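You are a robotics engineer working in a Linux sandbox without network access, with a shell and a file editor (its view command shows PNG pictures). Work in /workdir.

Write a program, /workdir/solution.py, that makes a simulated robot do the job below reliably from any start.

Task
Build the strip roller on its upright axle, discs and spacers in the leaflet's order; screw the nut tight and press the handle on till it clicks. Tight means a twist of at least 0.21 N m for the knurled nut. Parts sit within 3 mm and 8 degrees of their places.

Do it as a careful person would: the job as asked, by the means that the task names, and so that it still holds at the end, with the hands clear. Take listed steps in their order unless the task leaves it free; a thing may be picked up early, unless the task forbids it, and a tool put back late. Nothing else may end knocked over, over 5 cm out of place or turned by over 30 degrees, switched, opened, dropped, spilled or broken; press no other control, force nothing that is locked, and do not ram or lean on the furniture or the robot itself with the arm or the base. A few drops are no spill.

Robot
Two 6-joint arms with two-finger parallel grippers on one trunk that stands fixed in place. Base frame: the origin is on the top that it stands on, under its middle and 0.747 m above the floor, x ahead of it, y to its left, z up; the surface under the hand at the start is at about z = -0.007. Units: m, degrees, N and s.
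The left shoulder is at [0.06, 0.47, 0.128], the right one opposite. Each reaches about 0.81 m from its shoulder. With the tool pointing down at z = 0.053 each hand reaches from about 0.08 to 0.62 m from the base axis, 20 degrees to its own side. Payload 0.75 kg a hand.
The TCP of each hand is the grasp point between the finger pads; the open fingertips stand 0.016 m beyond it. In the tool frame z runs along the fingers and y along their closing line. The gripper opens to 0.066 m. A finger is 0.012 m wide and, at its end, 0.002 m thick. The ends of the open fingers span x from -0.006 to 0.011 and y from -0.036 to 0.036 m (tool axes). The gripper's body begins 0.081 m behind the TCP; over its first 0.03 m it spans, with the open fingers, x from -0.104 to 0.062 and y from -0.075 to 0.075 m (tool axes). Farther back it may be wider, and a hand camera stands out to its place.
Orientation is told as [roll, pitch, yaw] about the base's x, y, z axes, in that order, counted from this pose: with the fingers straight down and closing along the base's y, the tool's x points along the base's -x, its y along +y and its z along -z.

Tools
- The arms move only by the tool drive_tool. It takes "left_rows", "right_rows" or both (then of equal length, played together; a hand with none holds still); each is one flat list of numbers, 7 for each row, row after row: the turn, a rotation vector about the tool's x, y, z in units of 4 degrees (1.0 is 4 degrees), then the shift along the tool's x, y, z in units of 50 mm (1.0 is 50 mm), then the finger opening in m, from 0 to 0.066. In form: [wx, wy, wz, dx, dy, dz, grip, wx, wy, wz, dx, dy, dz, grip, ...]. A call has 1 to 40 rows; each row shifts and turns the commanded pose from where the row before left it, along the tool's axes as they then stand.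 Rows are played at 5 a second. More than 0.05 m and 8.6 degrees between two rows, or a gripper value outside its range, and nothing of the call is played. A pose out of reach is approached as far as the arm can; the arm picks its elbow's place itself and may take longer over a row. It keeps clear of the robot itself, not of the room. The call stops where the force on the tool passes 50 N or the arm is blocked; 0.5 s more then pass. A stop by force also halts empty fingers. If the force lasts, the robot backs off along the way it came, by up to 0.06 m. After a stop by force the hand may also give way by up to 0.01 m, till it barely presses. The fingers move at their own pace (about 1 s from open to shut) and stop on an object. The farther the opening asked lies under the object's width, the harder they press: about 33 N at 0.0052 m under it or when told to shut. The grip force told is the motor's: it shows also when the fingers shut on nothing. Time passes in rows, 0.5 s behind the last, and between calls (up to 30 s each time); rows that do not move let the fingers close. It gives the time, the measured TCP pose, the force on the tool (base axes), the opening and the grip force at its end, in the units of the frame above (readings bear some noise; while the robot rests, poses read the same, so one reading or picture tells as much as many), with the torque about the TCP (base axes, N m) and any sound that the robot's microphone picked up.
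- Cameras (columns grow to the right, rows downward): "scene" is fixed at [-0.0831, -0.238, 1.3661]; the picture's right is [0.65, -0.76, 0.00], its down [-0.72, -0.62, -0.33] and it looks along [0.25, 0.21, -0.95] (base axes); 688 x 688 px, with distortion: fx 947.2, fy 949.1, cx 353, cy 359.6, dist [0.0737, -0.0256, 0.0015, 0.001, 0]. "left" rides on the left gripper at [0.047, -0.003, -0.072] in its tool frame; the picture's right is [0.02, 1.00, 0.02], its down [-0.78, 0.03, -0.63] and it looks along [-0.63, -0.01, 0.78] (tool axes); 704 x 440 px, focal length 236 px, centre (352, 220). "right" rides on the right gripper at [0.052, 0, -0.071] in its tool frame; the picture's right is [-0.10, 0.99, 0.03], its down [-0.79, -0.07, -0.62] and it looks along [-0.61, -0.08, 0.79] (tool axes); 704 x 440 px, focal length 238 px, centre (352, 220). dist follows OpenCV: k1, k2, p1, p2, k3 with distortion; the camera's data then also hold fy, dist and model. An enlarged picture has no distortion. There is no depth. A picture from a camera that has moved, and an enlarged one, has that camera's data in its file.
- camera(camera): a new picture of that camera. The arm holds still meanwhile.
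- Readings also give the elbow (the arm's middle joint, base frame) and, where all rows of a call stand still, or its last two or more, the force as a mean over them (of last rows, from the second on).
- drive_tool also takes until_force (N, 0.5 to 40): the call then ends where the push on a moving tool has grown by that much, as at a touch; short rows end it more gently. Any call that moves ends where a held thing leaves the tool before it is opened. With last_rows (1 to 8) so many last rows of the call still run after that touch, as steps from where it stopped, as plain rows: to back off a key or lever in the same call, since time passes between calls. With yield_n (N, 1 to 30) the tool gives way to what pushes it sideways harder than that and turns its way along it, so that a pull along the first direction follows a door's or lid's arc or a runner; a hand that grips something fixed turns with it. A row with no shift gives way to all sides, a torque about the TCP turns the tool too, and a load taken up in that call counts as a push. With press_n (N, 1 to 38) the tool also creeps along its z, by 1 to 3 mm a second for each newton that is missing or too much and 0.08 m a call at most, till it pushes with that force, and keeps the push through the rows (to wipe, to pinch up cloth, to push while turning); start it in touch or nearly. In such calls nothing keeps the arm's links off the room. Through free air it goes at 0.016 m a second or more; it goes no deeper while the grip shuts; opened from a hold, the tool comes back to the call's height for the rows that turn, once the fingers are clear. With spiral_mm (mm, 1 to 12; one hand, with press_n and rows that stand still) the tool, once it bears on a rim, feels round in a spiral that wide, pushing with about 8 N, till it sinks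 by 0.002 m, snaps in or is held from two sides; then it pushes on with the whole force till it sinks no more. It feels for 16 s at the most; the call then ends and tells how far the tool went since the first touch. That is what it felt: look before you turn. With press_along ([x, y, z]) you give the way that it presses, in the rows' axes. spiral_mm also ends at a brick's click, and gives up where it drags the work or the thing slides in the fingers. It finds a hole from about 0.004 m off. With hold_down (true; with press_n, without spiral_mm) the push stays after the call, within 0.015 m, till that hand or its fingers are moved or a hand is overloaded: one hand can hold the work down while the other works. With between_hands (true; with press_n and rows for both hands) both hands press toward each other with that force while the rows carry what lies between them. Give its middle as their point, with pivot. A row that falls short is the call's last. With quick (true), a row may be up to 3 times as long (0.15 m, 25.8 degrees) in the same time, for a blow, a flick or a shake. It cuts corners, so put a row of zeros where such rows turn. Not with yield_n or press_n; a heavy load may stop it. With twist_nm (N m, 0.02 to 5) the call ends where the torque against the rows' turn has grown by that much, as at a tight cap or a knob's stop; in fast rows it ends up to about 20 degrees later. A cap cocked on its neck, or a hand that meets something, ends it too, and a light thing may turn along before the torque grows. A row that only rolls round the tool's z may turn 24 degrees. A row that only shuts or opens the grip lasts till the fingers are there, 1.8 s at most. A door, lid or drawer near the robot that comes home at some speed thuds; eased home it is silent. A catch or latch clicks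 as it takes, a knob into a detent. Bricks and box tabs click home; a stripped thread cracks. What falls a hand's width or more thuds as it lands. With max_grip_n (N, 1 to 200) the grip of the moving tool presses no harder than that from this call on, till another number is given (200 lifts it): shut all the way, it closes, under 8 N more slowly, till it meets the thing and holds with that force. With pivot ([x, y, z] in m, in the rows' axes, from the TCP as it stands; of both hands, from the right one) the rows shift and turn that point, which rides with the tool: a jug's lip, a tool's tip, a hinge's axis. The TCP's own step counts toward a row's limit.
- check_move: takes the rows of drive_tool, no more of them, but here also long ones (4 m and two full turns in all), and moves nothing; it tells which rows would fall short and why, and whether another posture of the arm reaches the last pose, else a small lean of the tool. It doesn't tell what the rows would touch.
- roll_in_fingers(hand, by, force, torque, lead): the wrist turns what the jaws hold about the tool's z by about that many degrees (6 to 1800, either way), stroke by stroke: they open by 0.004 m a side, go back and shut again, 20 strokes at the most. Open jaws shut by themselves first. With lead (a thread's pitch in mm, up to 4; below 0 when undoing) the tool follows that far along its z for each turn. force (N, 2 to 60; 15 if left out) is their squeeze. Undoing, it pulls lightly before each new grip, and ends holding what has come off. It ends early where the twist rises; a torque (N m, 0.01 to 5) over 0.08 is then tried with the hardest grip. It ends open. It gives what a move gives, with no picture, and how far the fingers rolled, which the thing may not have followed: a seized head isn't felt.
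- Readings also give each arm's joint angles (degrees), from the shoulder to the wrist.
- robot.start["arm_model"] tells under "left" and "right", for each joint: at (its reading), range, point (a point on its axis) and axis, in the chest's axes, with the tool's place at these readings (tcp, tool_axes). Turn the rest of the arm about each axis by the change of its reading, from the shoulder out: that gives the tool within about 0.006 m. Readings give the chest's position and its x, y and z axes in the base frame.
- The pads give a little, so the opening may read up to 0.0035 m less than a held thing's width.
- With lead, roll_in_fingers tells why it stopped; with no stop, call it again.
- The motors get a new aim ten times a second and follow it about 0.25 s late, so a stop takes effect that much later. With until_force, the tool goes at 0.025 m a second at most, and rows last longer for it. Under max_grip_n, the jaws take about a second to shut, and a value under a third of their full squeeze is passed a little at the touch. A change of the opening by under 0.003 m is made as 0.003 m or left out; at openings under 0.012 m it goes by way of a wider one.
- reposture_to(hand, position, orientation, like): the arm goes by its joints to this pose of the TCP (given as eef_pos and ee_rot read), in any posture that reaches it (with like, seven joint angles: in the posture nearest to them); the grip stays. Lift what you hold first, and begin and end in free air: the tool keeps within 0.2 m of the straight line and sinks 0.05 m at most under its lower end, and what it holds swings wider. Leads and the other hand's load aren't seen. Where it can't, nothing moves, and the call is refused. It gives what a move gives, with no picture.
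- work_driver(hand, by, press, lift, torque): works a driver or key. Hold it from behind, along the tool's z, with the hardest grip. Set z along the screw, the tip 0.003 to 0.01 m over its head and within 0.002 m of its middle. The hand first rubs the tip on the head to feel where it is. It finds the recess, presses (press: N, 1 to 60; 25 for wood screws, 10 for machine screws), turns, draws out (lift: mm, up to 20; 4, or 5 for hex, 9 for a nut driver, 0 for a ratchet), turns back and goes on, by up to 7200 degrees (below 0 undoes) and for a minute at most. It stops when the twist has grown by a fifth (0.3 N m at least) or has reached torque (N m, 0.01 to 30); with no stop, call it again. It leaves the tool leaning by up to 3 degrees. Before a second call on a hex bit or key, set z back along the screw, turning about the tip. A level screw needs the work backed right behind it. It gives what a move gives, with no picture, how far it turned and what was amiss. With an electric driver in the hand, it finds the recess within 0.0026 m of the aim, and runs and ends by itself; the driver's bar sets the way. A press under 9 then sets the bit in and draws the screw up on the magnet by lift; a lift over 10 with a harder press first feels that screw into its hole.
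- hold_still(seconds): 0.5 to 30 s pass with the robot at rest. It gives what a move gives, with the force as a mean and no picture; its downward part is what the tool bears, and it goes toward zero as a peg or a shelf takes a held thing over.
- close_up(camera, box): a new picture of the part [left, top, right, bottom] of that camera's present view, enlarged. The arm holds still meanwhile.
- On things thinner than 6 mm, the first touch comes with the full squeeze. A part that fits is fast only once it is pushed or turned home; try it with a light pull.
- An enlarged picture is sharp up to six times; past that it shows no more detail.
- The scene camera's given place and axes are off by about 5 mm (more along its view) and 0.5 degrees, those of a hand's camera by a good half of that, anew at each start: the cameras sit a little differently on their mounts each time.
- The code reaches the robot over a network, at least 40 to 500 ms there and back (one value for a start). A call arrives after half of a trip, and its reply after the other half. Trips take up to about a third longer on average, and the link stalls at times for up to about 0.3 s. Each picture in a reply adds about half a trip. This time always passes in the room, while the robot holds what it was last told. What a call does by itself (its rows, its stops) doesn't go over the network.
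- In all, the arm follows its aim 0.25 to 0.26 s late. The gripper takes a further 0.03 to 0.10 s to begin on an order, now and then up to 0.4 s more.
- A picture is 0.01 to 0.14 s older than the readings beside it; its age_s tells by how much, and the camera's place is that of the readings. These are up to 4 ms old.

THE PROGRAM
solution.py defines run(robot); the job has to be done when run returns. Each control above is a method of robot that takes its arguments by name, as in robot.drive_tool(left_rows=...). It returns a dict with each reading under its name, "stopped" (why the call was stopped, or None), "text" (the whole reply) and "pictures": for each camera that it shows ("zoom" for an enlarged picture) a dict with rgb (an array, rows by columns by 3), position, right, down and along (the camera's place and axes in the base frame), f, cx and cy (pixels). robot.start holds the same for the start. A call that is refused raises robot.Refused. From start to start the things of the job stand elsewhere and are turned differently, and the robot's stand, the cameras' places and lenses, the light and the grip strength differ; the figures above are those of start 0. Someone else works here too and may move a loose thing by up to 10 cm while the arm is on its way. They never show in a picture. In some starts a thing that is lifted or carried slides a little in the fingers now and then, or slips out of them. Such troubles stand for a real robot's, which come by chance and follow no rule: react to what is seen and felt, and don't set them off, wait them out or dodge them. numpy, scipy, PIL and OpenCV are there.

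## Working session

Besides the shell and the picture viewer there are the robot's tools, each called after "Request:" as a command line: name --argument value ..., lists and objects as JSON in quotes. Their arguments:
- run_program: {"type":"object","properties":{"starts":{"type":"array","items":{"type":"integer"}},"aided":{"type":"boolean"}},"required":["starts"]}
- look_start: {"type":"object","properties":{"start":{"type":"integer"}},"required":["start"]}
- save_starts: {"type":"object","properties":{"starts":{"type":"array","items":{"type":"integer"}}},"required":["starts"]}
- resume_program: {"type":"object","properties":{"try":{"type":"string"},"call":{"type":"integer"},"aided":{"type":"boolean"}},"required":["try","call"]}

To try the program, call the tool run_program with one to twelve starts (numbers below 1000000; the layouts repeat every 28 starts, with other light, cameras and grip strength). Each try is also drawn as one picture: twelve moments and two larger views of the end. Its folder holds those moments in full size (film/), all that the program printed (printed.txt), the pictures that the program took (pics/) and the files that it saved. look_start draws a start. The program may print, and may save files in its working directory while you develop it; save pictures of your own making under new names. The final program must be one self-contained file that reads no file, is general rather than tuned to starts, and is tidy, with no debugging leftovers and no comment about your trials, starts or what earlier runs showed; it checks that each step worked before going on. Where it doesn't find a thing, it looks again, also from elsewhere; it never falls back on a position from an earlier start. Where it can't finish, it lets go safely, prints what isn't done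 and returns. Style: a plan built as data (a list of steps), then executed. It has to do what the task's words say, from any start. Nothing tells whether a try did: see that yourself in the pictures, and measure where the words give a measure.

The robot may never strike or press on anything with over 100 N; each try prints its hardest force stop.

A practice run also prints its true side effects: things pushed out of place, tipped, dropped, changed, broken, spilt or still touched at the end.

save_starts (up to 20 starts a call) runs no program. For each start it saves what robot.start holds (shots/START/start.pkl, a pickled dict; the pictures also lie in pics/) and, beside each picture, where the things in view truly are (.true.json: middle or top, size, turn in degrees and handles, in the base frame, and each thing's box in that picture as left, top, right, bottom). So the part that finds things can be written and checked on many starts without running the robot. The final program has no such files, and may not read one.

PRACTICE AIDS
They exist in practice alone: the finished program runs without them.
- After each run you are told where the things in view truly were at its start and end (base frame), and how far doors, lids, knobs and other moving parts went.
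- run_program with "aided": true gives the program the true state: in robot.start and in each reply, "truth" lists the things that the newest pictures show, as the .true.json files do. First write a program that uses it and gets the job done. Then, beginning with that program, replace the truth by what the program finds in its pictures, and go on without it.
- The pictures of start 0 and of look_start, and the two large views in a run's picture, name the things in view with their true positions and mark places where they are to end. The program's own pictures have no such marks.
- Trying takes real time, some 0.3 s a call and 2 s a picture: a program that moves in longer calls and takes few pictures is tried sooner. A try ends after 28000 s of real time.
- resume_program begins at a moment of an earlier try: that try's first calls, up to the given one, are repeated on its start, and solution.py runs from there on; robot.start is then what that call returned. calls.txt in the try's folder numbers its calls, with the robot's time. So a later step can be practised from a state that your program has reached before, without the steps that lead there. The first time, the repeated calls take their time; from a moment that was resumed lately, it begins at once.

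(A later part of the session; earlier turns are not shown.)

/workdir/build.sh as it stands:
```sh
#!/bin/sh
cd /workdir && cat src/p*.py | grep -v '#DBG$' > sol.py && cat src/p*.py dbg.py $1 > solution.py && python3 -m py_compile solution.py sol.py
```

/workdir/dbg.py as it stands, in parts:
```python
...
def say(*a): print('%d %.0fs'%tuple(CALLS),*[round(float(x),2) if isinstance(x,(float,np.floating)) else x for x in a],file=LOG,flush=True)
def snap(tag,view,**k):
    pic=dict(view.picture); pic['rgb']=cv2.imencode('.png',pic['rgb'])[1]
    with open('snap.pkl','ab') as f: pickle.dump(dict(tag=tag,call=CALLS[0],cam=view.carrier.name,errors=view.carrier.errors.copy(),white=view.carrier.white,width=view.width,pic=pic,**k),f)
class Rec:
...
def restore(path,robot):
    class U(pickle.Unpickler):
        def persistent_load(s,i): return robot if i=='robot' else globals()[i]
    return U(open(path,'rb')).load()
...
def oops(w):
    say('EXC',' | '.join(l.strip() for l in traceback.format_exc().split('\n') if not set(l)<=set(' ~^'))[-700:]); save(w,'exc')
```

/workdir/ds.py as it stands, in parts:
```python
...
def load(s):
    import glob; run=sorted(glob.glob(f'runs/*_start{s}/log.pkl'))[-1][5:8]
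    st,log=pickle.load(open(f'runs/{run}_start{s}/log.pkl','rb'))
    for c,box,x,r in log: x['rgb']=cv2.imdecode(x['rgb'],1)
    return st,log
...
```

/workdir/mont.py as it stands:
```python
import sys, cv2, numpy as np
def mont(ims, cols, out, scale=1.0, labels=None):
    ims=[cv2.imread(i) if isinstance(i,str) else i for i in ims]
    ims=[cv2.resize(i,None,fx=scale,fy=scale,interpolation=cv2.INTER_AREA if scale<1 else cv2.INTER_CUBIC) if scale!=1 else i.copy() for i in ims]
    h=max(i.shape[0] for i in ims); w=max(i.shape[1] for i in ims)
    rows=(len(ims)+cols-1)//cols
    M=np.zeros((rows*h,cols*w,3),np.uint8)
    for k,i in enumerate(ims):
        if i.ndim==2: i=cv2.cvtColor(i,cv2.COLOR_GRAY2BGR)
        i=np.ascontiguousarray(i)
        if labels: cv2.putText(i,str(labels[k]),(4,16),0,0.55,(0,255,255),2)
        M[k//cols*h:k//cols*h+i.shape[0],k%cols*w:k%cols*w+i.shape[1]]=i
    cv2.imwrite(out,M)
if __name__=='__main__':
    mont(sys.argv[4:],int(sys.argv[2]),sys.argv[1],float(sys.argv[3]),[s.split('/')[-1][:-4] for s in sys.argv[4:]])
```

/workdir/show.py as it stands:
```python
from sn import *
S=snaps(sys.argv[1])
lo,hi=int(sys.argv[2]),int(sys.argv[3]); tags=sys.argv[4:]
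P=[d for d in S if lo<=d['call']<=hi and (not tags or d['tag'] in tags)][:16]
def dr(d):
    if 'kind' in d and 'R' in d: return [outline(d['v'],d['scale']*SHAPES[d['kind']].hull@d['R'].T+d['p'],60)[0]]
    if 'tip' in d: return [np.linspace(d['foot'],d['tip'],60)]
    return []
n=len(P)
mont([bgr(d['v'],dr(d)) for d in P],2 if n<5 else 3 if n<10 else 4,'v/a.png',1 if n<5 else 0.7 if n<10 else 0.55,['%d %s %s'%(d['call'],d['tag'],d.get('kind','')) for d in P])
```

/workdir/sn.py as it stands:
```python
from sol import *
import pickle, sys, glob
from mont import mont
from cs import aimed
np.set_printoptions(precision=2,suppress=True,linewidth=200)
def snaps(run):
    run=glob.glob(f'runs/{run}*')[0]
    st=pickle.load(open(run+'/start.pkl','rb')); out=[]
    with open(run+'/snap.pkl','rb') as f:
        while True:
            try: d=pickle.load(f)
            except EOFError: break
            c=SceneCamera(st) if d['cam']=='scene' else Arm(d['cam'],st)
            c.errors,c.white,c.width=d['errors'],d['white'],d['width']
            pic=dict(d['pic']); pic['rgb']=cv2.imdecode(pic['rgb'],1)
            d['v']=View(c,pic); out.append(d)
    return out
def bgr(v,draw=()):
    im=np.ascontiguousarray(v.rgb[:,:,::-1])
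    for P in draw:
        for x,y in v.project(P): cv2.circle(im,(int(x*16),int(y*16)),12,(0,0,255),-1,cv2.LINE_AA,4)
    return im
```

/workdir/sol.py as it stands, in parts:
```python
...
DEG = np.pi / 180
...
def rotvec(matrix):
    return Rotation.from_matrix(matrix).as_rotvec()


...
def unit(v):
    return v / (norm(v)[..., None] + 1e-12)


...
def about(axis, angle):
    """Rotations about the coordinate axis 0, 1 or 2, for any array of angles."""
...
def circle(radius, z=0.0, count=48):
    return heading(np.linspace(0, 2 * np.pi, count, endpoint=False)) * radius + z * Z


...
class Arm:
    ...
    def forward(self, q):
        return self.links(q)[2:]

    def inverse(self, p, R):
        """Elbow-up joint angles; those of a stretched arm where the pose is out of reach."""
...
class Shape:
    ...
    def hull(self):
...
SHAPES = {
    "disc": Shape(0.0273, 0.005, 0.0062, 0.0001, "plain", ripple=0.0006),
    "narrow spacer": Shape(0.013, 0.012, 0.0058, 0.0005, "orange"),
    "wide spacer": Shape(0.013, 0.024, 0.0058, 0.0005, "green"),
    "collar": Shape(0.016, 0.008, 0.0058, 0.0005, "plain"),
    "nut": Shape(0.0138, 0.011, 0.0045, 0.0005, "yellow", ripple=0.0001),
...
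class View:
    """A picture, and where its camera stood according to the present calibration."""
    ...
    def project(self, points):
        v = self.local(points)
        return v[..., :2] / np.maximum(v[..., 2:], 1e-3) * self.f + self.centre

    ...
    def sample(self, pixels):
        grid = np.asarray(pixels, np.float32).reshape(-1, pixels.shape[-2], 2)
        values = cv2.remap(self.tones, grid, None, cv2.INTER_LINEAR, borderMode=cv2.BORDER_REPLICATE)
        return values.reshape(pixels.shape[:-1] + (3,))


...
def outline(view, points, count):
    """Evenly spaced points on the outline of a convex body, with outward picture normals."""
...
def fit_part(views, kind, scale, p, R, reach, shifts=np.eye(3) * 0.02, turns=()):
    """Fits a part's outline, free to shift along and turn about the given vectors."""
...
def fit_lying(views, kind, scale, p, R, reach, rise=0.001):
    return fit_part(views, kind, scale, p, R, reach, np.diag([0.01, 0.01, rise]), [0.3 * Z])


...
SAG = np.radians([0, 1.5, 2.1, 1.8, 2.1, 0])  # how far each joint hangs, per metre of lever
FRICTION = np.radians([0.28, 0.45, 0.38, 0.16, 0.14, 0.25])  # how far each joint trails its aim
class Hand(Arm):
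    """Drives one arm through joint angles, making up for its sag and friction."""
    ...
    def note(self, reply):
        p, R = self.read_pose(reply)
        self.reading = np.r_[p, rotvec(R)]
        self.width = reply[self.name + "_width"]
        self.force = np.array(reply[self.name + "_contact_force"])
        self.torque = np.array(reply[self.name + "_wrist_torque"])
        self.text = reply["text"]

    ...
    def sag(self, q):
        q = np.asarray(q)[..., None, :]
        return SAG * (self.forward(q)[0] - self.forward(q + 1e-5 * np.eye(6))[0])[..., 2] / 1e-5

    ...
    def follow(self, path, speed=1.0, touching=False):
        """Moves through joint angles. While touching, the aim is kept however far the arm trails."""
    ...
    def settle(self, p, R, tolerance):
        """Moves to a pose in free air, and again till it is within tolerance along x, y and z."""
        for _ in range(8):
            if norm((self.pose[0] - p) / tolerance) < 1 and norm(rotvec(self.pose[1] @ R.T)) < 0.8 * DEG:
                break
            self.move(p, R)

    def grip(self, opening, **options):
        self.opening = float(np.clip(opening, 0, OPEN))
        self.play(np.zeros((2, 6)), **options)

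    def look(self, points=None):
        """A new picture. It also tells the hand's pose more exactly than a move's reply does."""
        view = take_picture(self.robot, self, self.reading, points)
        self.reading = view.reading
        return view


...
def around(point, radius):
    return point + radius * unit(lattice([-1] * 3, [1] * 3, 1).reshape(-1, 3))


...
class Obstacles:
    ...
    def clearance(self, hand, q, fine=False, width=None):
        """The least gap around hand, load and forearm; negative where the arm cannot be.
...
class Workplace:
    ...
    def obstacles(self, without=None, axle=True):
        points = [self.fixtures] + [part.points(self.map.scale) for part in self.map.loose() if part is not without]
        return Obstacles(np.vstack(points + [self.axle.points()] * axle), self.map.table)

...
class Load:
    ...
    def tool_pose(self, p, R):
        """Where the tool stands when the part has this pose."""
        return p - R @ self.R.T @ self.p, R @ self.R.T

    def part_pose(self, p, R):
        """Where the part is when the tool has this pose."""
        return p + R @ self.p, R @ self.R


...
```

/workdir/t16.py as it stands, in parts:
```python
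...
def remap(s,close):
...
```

```bash
cd /workdir; grep -E "pick|  at|seat|shut|EXC|drive" runs/014_start35*/log.txt | cut -c1-800; tail -n 22 runs/014_start35*/log.txt | cut -c1-500
```

```text
0 0s pick disc [371.3 192.4  14.5] left 20.0 35.0 18.59
10 679s   at [ 0.2  0.2 -0.6] [ 5.5 -7.6 -4.4]
11 681s   shut 50.2 [ 0.1 -0.1 -0.6] [ 4.5 -6.1  0.5]
28 707s   seat [0. 0. 2.] 0.71
28 707s pick wide spacer [ 399.5 -253.     6.7] right 150.0 40.0 16.66
36 724s   at [ 0.2 -0.4 -0.5] [2.5 0.9 3.1]
37 726s   shut 22.6 [ 0.  -0.4 -0.1] [0.4 1.4 2.4]
55 756s   seat [-0. -0.  1.] 0.86
55 756s pick disc [297.5 259.3  14.5] left 80.0 35.0 17.5
62 771s   at [-0.3  0.9 -0.3] [-2.4  6.2  2.1]
63 773s   shut 50.5 [ 0.4  0.1 -0.4] [-3.8  6.6  1.1]
80 802s   seat [0.  0.  1.9] 0.69
80 802s pick narrow spacer [ 245.2 -248.2    1.2] right 290.0 40.0 16.52
87 816s   at [ 0.5  0.2 -0.3] [-0.2  1.4  3.4]
88 818s   shut 23.2 [ 0.3 -0.6 -0.2] [0.3 5.4 4.5]
105 847s   seat [ 0.  -0.   1.7] 0.88
105 847s pick disc [294.  331.   14.5] left 190.0 35.0 17.38
112 864s   at [-0.4  0.  -0.7] [-0.8 -0.5  2.7]
113 866s   shut 49.6 [-0.5  0.7 -0.7] [ 0.  -0.3  3.3]
130 893s   seat [ 0.  -0.   1.9] 0.77
130 893s pick narrow spacer [347.5 123.5   1.2] left 250.0 25.0 10.56
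137 904s   at [ 0.4 -0.6 -0.4] [-6.5  4.2  0.8]
138 906s   shut 22.6 [ 0.5 -0.7 -0.4] [-5.8  3.7  1.6]
155 930s   seat [-0.1 -0.  -1.8] 0.89
155 930s pick disc [300.6 188.7  14.5] left 270.0 35.0 17.84
162 940s   at [ 0.6 -0.1  0.1] [ 1.8 -1.   3.6]
163 942s   shut 50.8 [-0.3 -0.3 -0.5] [ 1.6 -0.1  4.3]
180 967s   seat [ 0.   0.  -1.1] 0.94
180 967s pick collar [300.   59.7  -0.6] left 20.0 35.0 18.75
187 978s   at [-0.2  0.6 -0.7] [ 0.2  3.7 -2.1]
188 980s   shut 27.9 [-0.8 -0.1 -0.6] [ 1.3 -1.   0. ]
205 1005s   seat [-0.  -0.  -1.6] 0.8
205 1005s pick nut [ 505.7 -164.3    0.8] right 120.0 40.0 16.89
212 1019s   at [-0.3 -0.2 -0.2] [2.3 0.4 3.7]
213 1021s   shut 24.5 [-1.1 -0.4 -0.2] [-4.8 -1.7  3.5]
213 1021s   shut 24.5 [-1.1 -0.4 -0.2] [-4.8 -1.7  3.5]
216 1025s   load [0.  0.3 0.3] [ 0.2 -0.6 -0.1] 0.99 24.5
220 1036s   axle 0.89 [-0.2  0.1 -0.2] [372.2  38.7 234.1] [ 0.  -0.1]
222 1038s   load [ 0.4 -0.1 -0.6] [-0.1  1.   0.1] 1.0 24.5
228 1044s saved nut
229 1046s   lower 0.0 [ 0.8 -0.8  1.1] [5.4 7.9 3.1] [ 0.3  0.1  0.6  0.1 -0.4 -0.4]
230 1046s   load [ 0.1 -0.  -0.2] [-0.   0.2  0. ] 1.0 24.5
231 1047s   lower -3.0 [-0.2 -0.2  1.1] [ 7.4 12.8  3.7] [ 0.3 -0.3  0.2  0.1  0.  -0.4]
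232 1047s   load [ 0.2 -0.  -0.3] [-0.1  0.3  0.1] 1.0 24.5
233 1049s   lower -6.0 [ 1.3 -1.   1. ] [ 7.9 11.2  1.3] [ 0.3 -0.3  0.3  0.2  0.  -0.1]
234 1049s   load [ 0. -0. -0.] [-0.1 -0.2  0.1] 1.0 24.5
235 1051s   lower -10.0 [ 0.3 -0.5  2.1] [3.3 5.2 4.1] [ 0.3  0.7  0.3  0.4 -0.  -0.6]
236 1051s   load [-0.  0.  0.] [-0. -0.  0.] 1.0 24.5
237 1053s   lower -15.0 [ 0.3 -0.3  3.3] [4.1 4.8 3.8] [ 0.3  0.7  0.4  0.4 -0.  -0.6]
238 1053s   load [-0.3  0.1  0.5] [ 0.1 -0.5 -0.1] 0.97 24.5
239 1055s   lower -20.0 [-0.6 -1.1  4.1] [1.2 4.7 3.5] [-0.4  0.9  0.3  0.5  0.1 -0.6]
240 1055s   load [ 0.2 -0.  -0.3] [-0.   0.3  0. ] 0.99 24.5
241 1057s   lower -25.0 [ 1.3 -0.8  5.2] [3.5 3.4 3.9] [-0.4  0.9  0.5  1.1  0.  -1.1]
242 1057s   load [-0.2  0.   0.4] [ 0.2 -0.4 -0.1] 0.98 24.5
243 1059s   lower -30.0 [ 1.9 -0.8  8.7] [1.8 6.1 5.5] [-0.5  1.1  0.5  1.6  0.3 -1.6]
244 1059s   load [ 0.3 -0.  -0.2] [-0.9  1.9  0.8] 0.99 24.5
244 1059s 675.7
```

```bash
cd /workdir && tail -2 runs/014_start35/calls.txt; head -2 runs/014_start35/calls.txt; cat >> dbg.py <<'EOF'
def resume(robot,run,name):
    robot=Rec(robot); w=restore(f'/workdir/runs/{run}/{name}.pkl',robot)
    for h in w.hands: h.note(robot.start)
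    robot.start=pickle.load(open(f'/workdir/runs/{run}/start.pkl','rb')); pickle.dump(robot.start,open('start.pkl','wb'))
    return robot,w
def tru(robot,name):
    T=getattr(robot,'truth',[]); T=T.get('things',[]) if isinstance(T,dict) else T
    return [(t.get('centre'),t.get('yaw',t.get('turn')),t.get('tilt')) for t in T if name in t['name']]
EOF
cat > x6.py <<'EOF'

def run(robot):
    robot,w=resume(robot,'014_start35','nut'); t=time.time(); hand=w.active; load=hand.load
    try:
        hand.look(); say(str(robot.truth)[:600])
        c,C=load.part_pose(*hand.pose)
        yaws=np.arange(-120,121,5)*DEG
        def Q(c,y): return hand.inverse(*load.tool_pose(c,about(2,y)@w.turn))
        ok=w.obstacles(axle=False).clearance(hand,Q(c,yaws),fine=True)>0.015
        say(yaws[ok]/DEG); say(Q(c,0.)/DEG)
        y=0.
        for k in range(16):
            for y1 in (y-35*DEG,) if k==0 else (0,-35*DEG):
                hand.follow(Q(c-0.002*Z,np.linspace(y,y1,20)),0.5,touching=True); y=y1
                hand.look(around(c,0.03)); say('turned',y/DEG,(load.part_pose(*hand.pose)[0]-c)*1e3,hand.force,hand.torque*100,tru(robot,'nut'))
            if abs(hand.torque[2])>0.5: break
            hand.grip(0.036); hand.follow(Q(c,np.linspace(y,35*DEG,30))); y=35*DEG
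            v=hand.look(around(c,0.03)); c,_,s=fit_part([v],'nut',load.scale,c,np.eye(3),0.003,np.diag([0.001,0.001,0.003])); snap('nut',v,kind='nut',p=c,R=np.eye(3),scale=load.scale)
            say('nut',c*1e3,s,hand.force,hand.torque*100,tru(robot,'nut'))
            hand.settle(*hand.forward(Q(c,y)),[0.001]*3); hand.grip(0)
    except Exception: oops(w)
    say(time.time()-t)
EOF
./build.sh x6.py
```

```text
599 1059.3 s drive_tool
600 1059.4 s close_up
1 3.0 s drive_tool
2 6.3 s drive_tool
```

Request:
resume_program --try "014_start35" --call 599 --aided true

```text
start 35: the program ran to its end; ended at 1382 s after 184 calls; force stops 0; side effects: sr nut is still touched; picture: runs/015_start35/film.png
truly, at the start (base frame, m): end collar middle [0.15, 0.129, -0.002], turned 24.0 degrees; fluted disc middle [0.3, 0.178, 0.014], turned -94.0 degrees; wide spacer middle [0.396, -0.256, 0.006], turned -82.0 degrees; fluted disc middle [0.297, 0.248, 0.014], turned 115.0 degrees; narrow spacer middle [0.346, 0.12, 0.0], turned -121.0 degrees; fluted disc middle [0.294, 0.32, 0.014], turned 80.0 degrees; narrow spacer middle [0.295, -0.016, 0.0], turned -162.0 degrees; fluted disc middle [0.371, 0.181, 0.014], turned -79.0 degrees; wide spacer middle [0.323, -0.115, 0.006], turned -171.0 degrees; fluted disc middle [0.37, 0.252, 0.014], turned -80.0 degrees; narrow spacer middle [0.177, -0.135, 0.0], turned -30.0 degrees; fluted disc middle [0.367, 0.32, 0.014], turned -71.0 degrees; narrow spacer middle [0.241, -0.251, 0.0], turned -13.0 degrees; fluted disc middle [0.446, 0.184, 0.014], turned 96.0 degrees; end collar middle [0.298, 0.057, -0.002], turned 5.0 degrees; knurled nut middle [0.502, -0.168, 0.0], turned -162.0 degrees
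truly, at the end (base frame, m): fluted disc middle [0.371, 0.035, 0.193], turned -57.0 degrees; wide spacer middle [0.37, 0.035, 0.149], turned -147.0 degrees; fluted disc middle [0.371, 0.035, 0.162], turned -18.0 degrees; narrow spacer middle [0.371, 0.035, 0.186], turned -63.0 degrees; fluted disc middle [0.371, 0.035, 0.178], turned -162.0 degrees; narrow spacer middle [0.37, 0.035, 0.127], turned 166.0 degrees; fluted disc middle [0.37, 0.035, 0.135], turned -125.0 degrees; wide spacer middle [0.37, 0.035, 0.09], turned -173.0 degrees; fluted disc middle [0.37, 0.035, 0.12], turned -7.0 degrees; narrow spacer middle [0.37, 0.035, 0.112], turned -41.0 degrees; fluted disc middle [0.37, 0.035, 0.077], turned -14.0 degrees; narrow spacer middle [0.371, 0.035, 0.17], turned 115.0 degrees; fluted disc middle [0.37, 0.035, 0.104], turned 142.0 degrees; end collar middle [0.371, 0.035, 0.2], turned -69.0 degrees; knurled nut middle [0.371, 0.035, 0.212], turned 132.0 degrees; roller handle middle [0.342, -0.228, 0.006], turned -120.0 degrees
```

```bash
cd /workdir; cat runs/015_start35*/log.txt | cut -c1-700
```

```text
1 0s [{'name': 'fluted disc', 'centre': [0.373, 0.036, 0.194], 'size': [0.052, 0.052, 0.005], 'yaw': -54.0, 'tilt': 1, 'foot_top_z': [0.191, 0.196]}, {'name': 'wide spacer', 'centre': [0.372, 0.035, 0.149], 'size': [0.024, 0.024, 0.022], 'yaw': -143.0, 'tilt': 1, 'foot_top_z': [0.137, 0.16]}, {'name': 'fluted disc', 'centre': [0.372, 0.035, 0.162], 'size': [0.052, 0.052, 0.005], 'yaw': -15.0, 'tilt': 1, 'foot_top_z': [0.159, 0.165]}, {'name': 'narrow spacer', 'centre': [0.373, 0.036, 0.186], 'size': [0.024, 0.024, 0.011], 'yaw': -59.0, 'tilt': 1, 'foot_top_z': [0.18, 0.192]}, {'name': 'fluted disc'
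1 0s [-55. -50. -45. -40. -35. -30. -25. -20. -15. -10.  -5.   0.   5.  10.  15.  20.  25.  30.  35.  40.  45.  50.  55.]
1 0s [58.1 21.2 69.5  0.6 49.1 -0.7]
3 1064s turned -35.0 [-0.6 -2.6  0.3] [-2.9 -7.  -0.6] [-19.   5.  17.] [([0.373, 0.033, 0.216], 100.0, 1)]
6 1070s nut [371.9  37.  217.4] 1.0 [-10.5 -10.7  -4.5] [ -2.  -9. -14.] [([0.37, 0.035, 0.216], 101.0, 0)]
13 1080s turned 0.0 [ 0.1 -0.3 -0. ] [ 7.9 11.4  3.2] [-14.   4.   9.] [([0.37, 0.034, 0.216], 65.0, 0)]
15 1085s turned -35.0 [-1.3 -1.3  0.3] [ -3.5 -13.6  -0.2] [ 7. -5. 16.] [([0.369, 0.033, 0.216], 31.0, 1)]
18 1091s nut [371.9  36.5 217.5] 0.99 [ -9.8 -10.5  -4.4] [  3.  -9. -14.] [([0.37, 0.035, 0.215], 31.0, 0)]
24 1100s turned 0.0 [1.5 1.5 0.1] [4.3 4.3 1.7] [ 4. -5.  6.] [([0.372, 0.037, 0.215], -4.0, 1)]
26 1104s turned -35.0 [0.3 0.8 0. ] [ -4.4 -12.7  -0.3] [  7. -17.  12.] [([0.372, 0.034, 0.215], -39.0, 1)]
29 1111s nut [372.   36.3 217.3] 0.98 [-10.1 -10.7  -3.8] [  0.  -9. -13.] [([0.37, 0.035, 0.215], -39.0, 0)]
35 1120s turned 0.0 [-0.9  1.3 -0.1] [5.1 5.5 0.1] [28.  6.  7.] [([0.37, 0.036, 0.215], -74.0, 0)]
37 1124s turned -35.0 [-1.2  0.6 -0.1] [ -5.2 -13.3   0. ] [ 16. -17.  14.] [([0.37, 0.034, 0.215], -109.0, 0)]
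40 1130s nut [372.1  36.7 216.9] 1.0 [-10.9 -10.3  -4.8] [ -1.  -5. -12.] [([0.37, 0.035, 0.215], -109.0, 0)]
48 1142s turned 0.0 [-0.   1.7 -0.3] [ 7.7 11.9  3.6] [-23.  14.   9.] [([0.371, 0.037, 0.215], -144.0, 1)]
50 1146s turned -35.0 [-1.5  0.8 -0.4] [ -5.3 -15.   -0.1] [ 7. -4. 15.] [([0.37, 0.035, 0.215], -179.0, 0)]
53 1153s nut [372.   36.4 216.9] 1.0 [ -9.7 -10.3  -4.2] [  0.  -6. -12.] [([0.37, 0.035, 0.215], -179.0, 0)]
57 1160s turned 0.0 [ 0.3  1.9 -3. ] [6.8 9.1 2.4] [-21.  16.   8.] [([0.372, 0.036, 0.215], 146.0, 1)]
59 1164s turned -35.0 [-1.2  1.  -3.2] [ -3.5 -13.9  -4.3] [12. -3. 14.] [([0.37, 0.035, 0.215], 111.0, 0)]
62 1171s nut [372.4  36.2 216.6] 1.0 [-8.7 -8.1 -3.4] [  1.  -6. -14.] [([0.37, 0.035, 0.215], 111.0, 0)]
73 1186s turned 0.0 [0.7 0.5 0.5] [3.4 3.6 2.5] [ -2. -10.   4.] [([0.372, 0.035, 0.215], 77.0, 1)]
75 1190s turned -35.0 [-0.7  0.4  0.6] [ -2.9 -10.2  -0.2] [-6. -4.  9.] [([0.372, 0.034, 0.214], 41.0, 1)]
78 1196s nut [371.9  36.7 216.4] 1.0 [-9.9 -9.8 -4.6] [  1. -12. -13.] [([0.37, 0.035, 0.214], 41.0, 0)]
88 1210s turned 0.0 [-1.1  0.5 -0.6] [7.4 9.8 2.3] [-19.  22.   9.] [([0.37, 0.035, 0.214], 7.0, 0)]
90 1214s turned -35.0 [-2.3  0.2 -0.4] [ -4.9 -12.6  -5.6] [11.  3. 13.] [([0.369, 0.034, 0.214], -28.0, 0)]
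93 1221s nut [372.1  36.5 216.2] 1.0 [ -9.4 -10.3  -3.4] [  2.  -7. -13.] [([0.37, 0.035, 0.214], -28.0, 0)]
97 1228s turned 0.0 [ 0.8  0.5 -0.2] [2.1 2.6 0.4] [ 15. -19.   8.] [([0.372, 0.035, 0.214], -62.0, 1)]
99 1232s turned -35.0 [-1.6  0.9 -0.3] [ -5.4 -13.3  -4.4] [-2. -2. 13.] [([0.37, 0.035, 0.214], -97.0, 0)]
102 1239s nut [372.3  36.9 215.6] 0.99 [-10.8  -9.4  -4.4] [ -4.  -5. -13.] [([0.37, 0.035, 0.214], -97.0, 0)]
110 1250s turned 0.0 [ 0.2  1.3 -1.2] [ 7.6 10.   2.1] [-6. 15. 10.] [([0.371, 0.037, 0.214], -132.0, 1)]
112 1254s turned -35.0 [-2.4  0.1 -1.4] [ -4.5 -11.5   0.2] [ 8. 13. 12.] [([0.37, 0.034, 0.214], -168.0, 0)]
115 1261s nut [372.1  36.6 215.6] 0.99 [-10.2  -9.4  -4.4] [  1.  -5. -12.] [([0.37, 0.035, 0.214], -168.0, 0)]
121 1270s turned 0.0 [ 0.   1.4 -0.8] [6.2 8.2 2.4] [-13.  13.   9.] [([0.371, 0.036, 0.214], 157.0, 0)]
123 1275s turned -35.0 [-1.2  0.8 -0.8] [ -4.1 -10.6   0.1] [10. -1.  7.] [([0.37, 0.034, 0.213], 122.0, 0)]
126 1281s nut [372.3  36.4 215.3] 1.0 [-10.1 -10.6  -4.2] [-3. -2. -9.] [([0.37, 0.035, 0.213], 122.0, 0)]
130 1288s turned 0.0 [0.9 1.3 0.2] [6.9 9.9 5.1] [-13.  -3.  10.] [([0.371, 0.035, 0.213], 87.0, 0)]
132 1292s turned -35.0 [-0.5  0.7  0.2] [ -4.  -11.9   0. ] [ 19. -14.  12.] [([0.37, 0.034, 0.213], 51.0, 0)]
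135 1299s nut [372.4  36.6 214.9] 1.0 [-10.   -9.7  -5.1] [  1. -12. -15.] [([0.37, 0.035, 0.213], 51.0, 0)]
139 1305s turned 0.0 [ 1.   1.5 -0.3] [4.7 4.2 1.4] [  7. -13.   9.] [([0.372, 0.036, 0.213], 16.0, 1)]
141 1310s turned -35.0 [ 0.2  0.7 -0.6] [ -4.6 -13.1  -1.6] [-6. -2. 14.] [([0.372, 0.034, 0.213], -19.0, 1)]
144 1316s nut [372.   36.6 214.8] 1.0 [-10.3 -10.2  -5.1] [  1.  -8. -12.] [([0.37, 0.035, 0.213], -18.0, 0)]
153 1328s turned 0.0 [-0.5  0.4 -0.7] [ 2.2  3.2 -0.4] [ 17. -11.   7.] [([0.371, 0.035, 0.213], -52.0, 0)]
155 1332s turned -35.0 [-2.3 -0.4 -0.7] [ -3.8 -12.4  -0.1] [ 7. -6. 14.] [([0.369, 0.033, 0.213], -87.0, 0)]
158 1338s nut [372.   36.2 214.9] 1.0 [-8.7 -9.7 -3.9] [  0.  -7. -10.] [([0.37, 0.035, 0.213], -87.0, 0)]
162 1346s turned 0.0 [ 1.1  1.2 -0.8] [5.4 7.1 2.5] [-19.   6.   8.] [([0.372, 0.036, 0.213], -122.0, 1)]
164 1350s turned -35.0 [ 0.5  1.5 -0.8] [ -4.6 -13.4  -0.5] [ 1. -4. 16.] [([0.372, 0.035, 0.213], -157.0, 1)]
167 1356s nut [372.1  36.5 214.4] 0.99 [-10.   -9.8  -4.5] [  1.  -6. -10.] [([0.37, 0.035, 0.213], -157.0, 0)]
170 1362s turned 0.0 [ 1.   1.2 -0.3] [7.5 8.7 4.5] [-17.  18.   4.] [([0.371, 0.035, 0.212], 168.0, 0)]
172 1366s turned -35.0 [-0.1  0.8 -0.2] [ -3.7 -12.7  -0.1] [ 7.  4. 16.] [([0.37, 0.034, 0.212], 132.0, 0)]
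175 1373s nut [372.   36.8 214.1] 1.0 [-10.1  -9.8  -4.4] [ -5.  -6. -11.] [([0.37, 0.035, 0.212], 132.0, 0)]
184 1382s 2590.62
```

```bash
cd /workdir
cat > t19.py <<'EOF'
from sn import *
def moves(run):
    out=[]
    with open(f'runs/{run}/moves.pkl','rb') as f:
        while True:
            try: out.append(pickle.load(f))
            except EOFError: return out
class F: pass
def jac(a,q):
    p,R=a.forward(q); p1,R1=a.forward(q+1e-5*np.eye(6)); return np.c_[p1-p,rotvec(R1@R.T)]/1e-5
if __name__=='__main__':
  runs=sys.argv[1:]
  F.start=pickle.load(open(f'runs/{runs[0]}/start.pkl','rb'))
  M=sum((moves(r) for r in runs),[])
  for n in('left','right'):
    a=Hand(F,n); D=[];T=[];T1=[];S=[];Q=[];E=[]
    for name,path,aims,q,b,e,touch,err in M:
        if name!=n: continue
        t0,t1=-jac(a,path[0])@np.r_[b],-jac(a,q)@np.r_[e]
        D.append((aims[-1]+a.sag(q)-q)-(aims[0]+a.sag(path[0])-path[0])); T.append(t1-t0); T1.append(t1); S.append(np.where(abs(q-path[max(0,len(path)-5)])>0.3*DEG,np.sign(path[-1]-path[-2]),0)); Q.append(q); E.append(abs(path[-1]-path[0]).max())
    D,T,T1,S,Q,E=map(np.array,(D,T,T1,S,Q,E)); k=E<0.3
    K=(T[k]*D[k]).sum(0)/(D[k]**2).sum(0); print(n,len(D),'K',K,'resid deg',(D-T/K)[k].std(0)/DEG,'of',D[k].std(0)/DEG,'long',(D-T/K)[~k].std(0)/DEG)
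    G=a.sag(Q)/np.maximum(SAG,1e-9)
    for j in range(6):
        m=S[:,j]!=0; A=np.c_[np.ones(m.sum()),S[m,j],S[m,j]*abs(G[m,j])]; c=np.linalg.lstsq(A,T1[m,j],rcond=None)[0]
        print('  j',j,m.sum(),'bias, fric, fric/lever',c,'res %.3f'%(T1[m,j]-A@c).std(),'mean fric deg %.2f'%((T1[m,j]*S[m,j]).mean()/K[j]/DEG),np.percentile(T1[m,j]*S[m,j],[10,50,90])/K[j]/DEG)
EOF
python3 t19.py 014_start35 015_start35
```

```text
left 88 K [ 68.94  45.77 251.86 -21.22 -65.71   7.5 ] resid deg [0.43 1.55 0.34 0.8  1.41 0.64] of [0.4  0.63 0.5  0.35 0.31 0.51] long [0.44 1.78 0.39 0.77 0.65 0.6 ]
  j 0 44 bias, fric, fric/lever [-0.03  0.46  0.  ] res 0.352 mean fric deg 0.39 [0.11 0.35 0.81]
  j 1 70 bias, fric, fric/lever [-0.05  2.66 -4.36] res 1.005 mean fric deg 0.99 [-0.97  1.19  2.42]
  j 2 73 bias, fric, fric/lever [-0.2  -0.72  8.67] res 0.715 mean fric deg 0.47 [0.18 0.39 0.8 ]
  j 3 69 bias, fric, fric/lever [-0.01 -0.1  -2.62] res 0.154 mean fric deg 0.58 [1.22 0.54 0.03]
  j 4 77 bias, fric, fric/lever [ 0.15 -0.03 -8.68] res 1.016 mean fric deg 0.66 [ 1.96  0.21 -0.24]
  j 5 74 bias, fric, fric/lever [0.02 0.07 0.  ] res 0.052 mean fric deg 0.54 [0.13 0.61 1.04]
right 157 K [117.12  13.23 292.56  20.45   2.6    8.16] resid deg [ 0.55  7.59  0.37  0.99 53.55  0.55] of [0.32 0.58 0.56 0.26 0.31 0.4 ] long [ 0.62  4.93  0.53  0.86 56.15  0.59]
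  j 0 68 bias, fric, fric/lever [-0.22  1.06  0.  ] res 0.715 mean fric deg 0.49 [0.07 0.49 0.92]
  j 1 79 bias, fric, fric/lever [-0.27  2.66 -4.53] res 1.053 mean fric deg 0.39 [-5.51  0.67  6.81]
  j 2 116 bias, fric, fric/lever [-0.19 -0.52  7.87] res 0.952 mean fric deg 0.48 [0.16 0.5  0.73]
  j 3 96 bias, fric, fric/lever [ 0.09 -0.08  1.03] res 0.197 mean fric deg -0.11 [-0.71 -0.21  0.72]
  j 4 123 bias, fric, fric/lever [ -0.37  -0.39 -10.9 ] res 1.370 mean fric deg -32.03 [-64.3  -42.2    8.87]
  j 5 112 bias, fric, fric/lever [0.01 0.06 0.  ] res 0.047 mean fric deg 0.41 [0.03 0.41 0.82]
```

```bash
cd /workdir && cat > t20.py <<'EOF'
from t19 import *
from scipy.optimize import least_squares
runs=sys.argv[1:]
F.start=pickle.load(open(f'runs/{runs[0]}/start.pkl','rb'))
M=sum((moves(r) for r in runs),[])
for n in('left','right'):
    a=Hand(F,n); m=[x for x in M if x[0]==n and abs(x[1][-1]-x[1][0]).max()<0.08]
    D=np.array([(aims[-1]+a.sag(q)-q)-(aims[0]+a.sag(path[0])-path[0]) for name,path,aims,q,b,e,touch,err in m])
    W=np.array([np.r_[x[5]]-np.r_[x[4]] for x in m]); J=np.array([jac(a,x[3]) for x in m]); Zs=np.array([a.forward(x[3])[1][:,2] for x in m])
    print(n,len(m),W.std(0))
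    for back in(0,0.05,0.1,0.15,0.2):
        T=-np.einsum('nij,nj->ni',J,np.c_[W[:,:3],W[:,3:]+np.cross(-back*Zs,W[:,:3])])
        print(back,'corr',np.array([np.corrcoef(T[:,j],D[:,j])[0,1] for j in range(6)]),'K',T.std(0)/D.std(0))
    # direct fit of deadband
    m=[x for x in M if x[0]==n]
    for j in range(6):
        best=[]
        for f in np.arange(0,1.3,0.03)*DEG:
            lead=0;E=[]
            for name,path,aims,q,b,e,touch,err in m:
                u=(aims+a.sag(path))[:,j] if f==0 or True else 0; l0=lead
                for s in np.diff(u): lead=min(max(lead+s,-f),f)
                E.append((q[j]-path[0,j])-(u[-1]-u[0]-(lead-l0)))
            best.append((np.mean(np.abs(E))/DEG,f/DEG))
        print('  j',j,'band %.2f err %.3f'%min(best)[::-1],'now',FRICTION[j]/DEG)
EOF
python3 t20.py 014_start35 015_start35
```

```text
left 37 [3.43 5.54 3.33 0.1  0.09 0.11]
0 corr [ 0.62  0.49  0.85 -0.5  -0.2   0.69] K [102.6  131.56 252.48  63.56 235.21  12.6 ]
0.05 corr [ 0.67  0.68  0.86 -0.47 -0.19  0.69] K [ 88.9  127.02 217.76  46.18 175.27  12.6 ]
0.1 corr [ 0.73  0.82  0.87 -0.4  -0.18  0.69] K [ 77.99 130.83 184.42  29.29 115.63  12.6 ]
0.15 corr [ 0.75  0.9   0.87 -0.12 -0.12  0.69] K [ 71.19 142.3  153.36  14.73  57.28  12.6 ]
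0.2 corr [0.72 0.94 0.84 0.56 0.32 0.69] K [ 69.69 159.79 126.27  14.45  21.2   12.6 ]
  j 0 band 0.30 err 0.090 now 0.28
  j 1 band 0.57 err 0.128 now 0.45
  j 2 band 0.42 err 0.223 now 0.38
  j 3 band 0.21 err 0.227 now 0.16
  j 4 band 0.12 err 0.221 now 0.14
  j 5 band 0.36 err 0.229 now 0.25
right 85 [8.07 9.04 5.01 0.12 0.13 0.12]
0 corr [0.47 0.09 0.84 0.29 0.07 0.6 ] K [261.61 192.01 349.12  81.6  481.51  13.3 ]
0.05 corr [0.51 0.34 0.85 0.32 0.08 0.6 ] K [213.27 150.52 292.21  63.05 357.28  13.3 ]
0.1 corr [0.56 0.66 0.85 0.37 0.09 0.6 ] K [167.49 127.48 235.89  45.39 233.3   13.3 ]
0.15 corr [0.61 0.89 0.86 0.44 0.12 0.6 ] K [127.08 132.87 180.72  30.24 110.38  13.3 ]
0.2 corr [0.64 0.93 0.85 0.43 0.22 0.6 ] K [ 98.84 163.91 128.21  23.2   30.2   13.3 ]
  j 0 band 0.30 err 0.087 now 0.28
  j 1 band 0.60 err 0.170 now 0.45
  j 2 band 0.42 err 0.262 now 0.38
  j 3 band 0.15 err 0.199 now 0.16
  j 4 band 0.09 err 0.247 now 0.14
  j 5 band 0.24 err 0.242 now 0.25
```

```bash
cd /workdir && python3 show.py 014_start35 0 999 axle; grep axle runs/014_start35/log.txt
```

```text
18 694s   axle 0.8 [-0.1  0.1  0.7] [372.1  38.7 231.1] [-0.1  0.2]
44 740s   axle 0.86 [ 0.2 -0.1  0.5] [372.3  38.6 231.6] [0.2 0.1]
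70 789s   axle 0.79 [-0.   0.1 -0.6] [372.3  38.6 231. ] [-0.   0.1]
95 834s   axle 0.89 [-0.3 -0.2  0.2] [372.   38.4 231.2] [ 0.  -0.1]
120 881s   axle 0.86 [ 0.4  0.2 -0.1] [372.4  38.6 231.2] [-0.1  0.1]
145 918s   axle 0.93 [-0.1  0.1  3.7] [372.3  38.7 234.9] [-0.   0.1]
170 956s   axle 0.92 [ 0.3 -0.4 -0.7] [372.6  38.4 234.2] [0.  0.1]
195 993s   axle 0.85 [-0.2  0.2  0.1] [372.4  38.6 234.3] [ 0.1 -0.1]
220 1036s   axle 0.89 [-0.2  0.1 -0.2] [372.2  38.7 234.1] [ 0.  -0.1]
```

View /workdir/v/a.png

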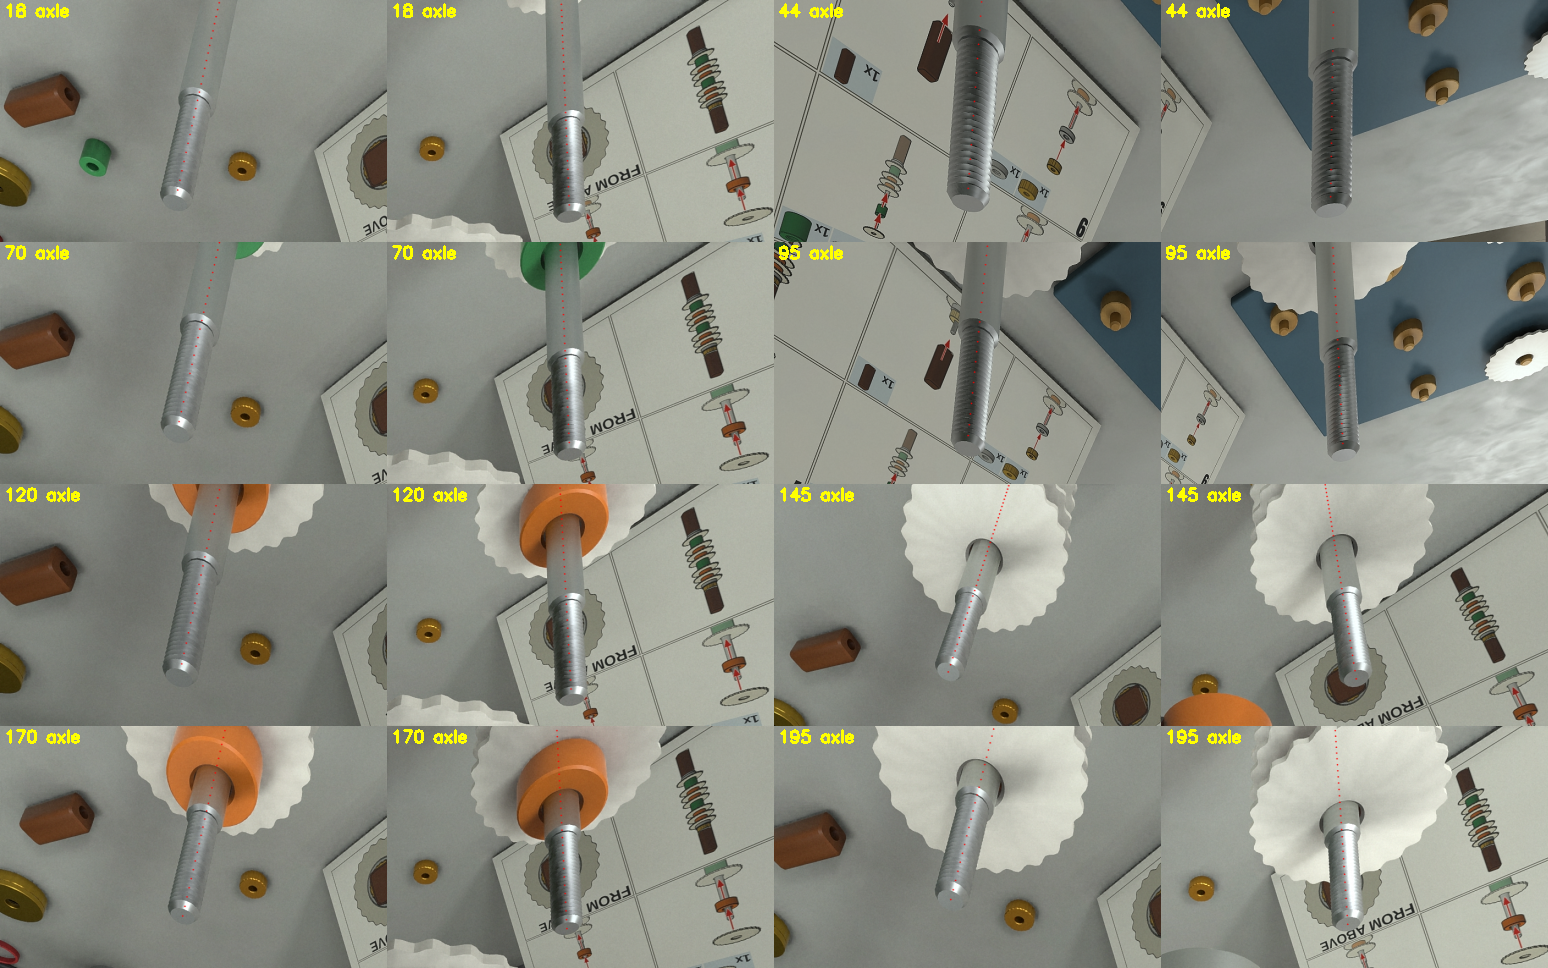

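```bash
cd /workdir && cat > t21.py <<'EOF'
from t16 import *
ims=[];L=[]
for s in (33,35,52):
    M,C,_=remap(s,1); D=[]
    with open(f'runs/011_start{s}/snap.pkl','rb') as f:
        while True:
            try: d=pickle.load(f)
            except EOFError: break
            if d.get('kind')=='handle':
                c=C[d['cam']]; c.white=d['white']; d['v']=View(c,dict(d['pic'],rgb=cv2.imdecode(d['pic']['rgb'],1))); D.append(d)
    V=[d['v'] for d in D]
    p,R,sup=fit_lying(V,'handle',M.scale,D[0]['p'],D[0]['R'],0.006,0.003); p,R,sup=fit_lying(V,'handle',M.scale,p,R,0.002,0.003)
    print(s,(p-D[0]['p'])*1e3,(p[2]-M.table)/M.scale*1e3,sup,[round(fit_lying([v],'handle',M.scale,p,R,0.002)[2],2) for v in V])
    for v in V:
        out=''
        for e in(-1,1):
            end=p+e*M.scale*0.031*R[:,2]; c=unit(v.c-end)@R[:,2]*e
            if c>0.2:
                t=lambda rs:v.sample(v.project(end+M.scale*np.vstack([circle(r,0,24) for r in rs])@R.T))[:,0]
                face,inside=t([0.0075,0.009]),t([0.001,0.0025,0.0035])
                out+='c%.2f dark %.2f spread %.2f'%(c,np.median(face)-np.percentile(inside,25),face.std())
        L.append(out); ims.append(bgr(v,[outline(v,M.scale*SHAPES['handle'].hull@R.T+p,70)[0]]))
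mont(ims,4,'v/a.png',0.55,L)
EOF
python3 t21.py
```

```text
33 [2.1  1.31 0.51] 10.435412312607356 0.6560400783425511 [np.float64(0.72), np.float64(0.81)]
35 [-1.53  6.68 -4.14] 11.220403670984988 0.6246376037597656 [np.float64(0.95), np.float64(0.91), np.float64(0.99), np.float64(0.75)]
52 [ 4.64 -9.32  0.27] 11.286812174889137 0.5488104112077468 [np.float64(0.83), np.float64(0.94), np.float64(0.85), np.float64(0.8)]
```

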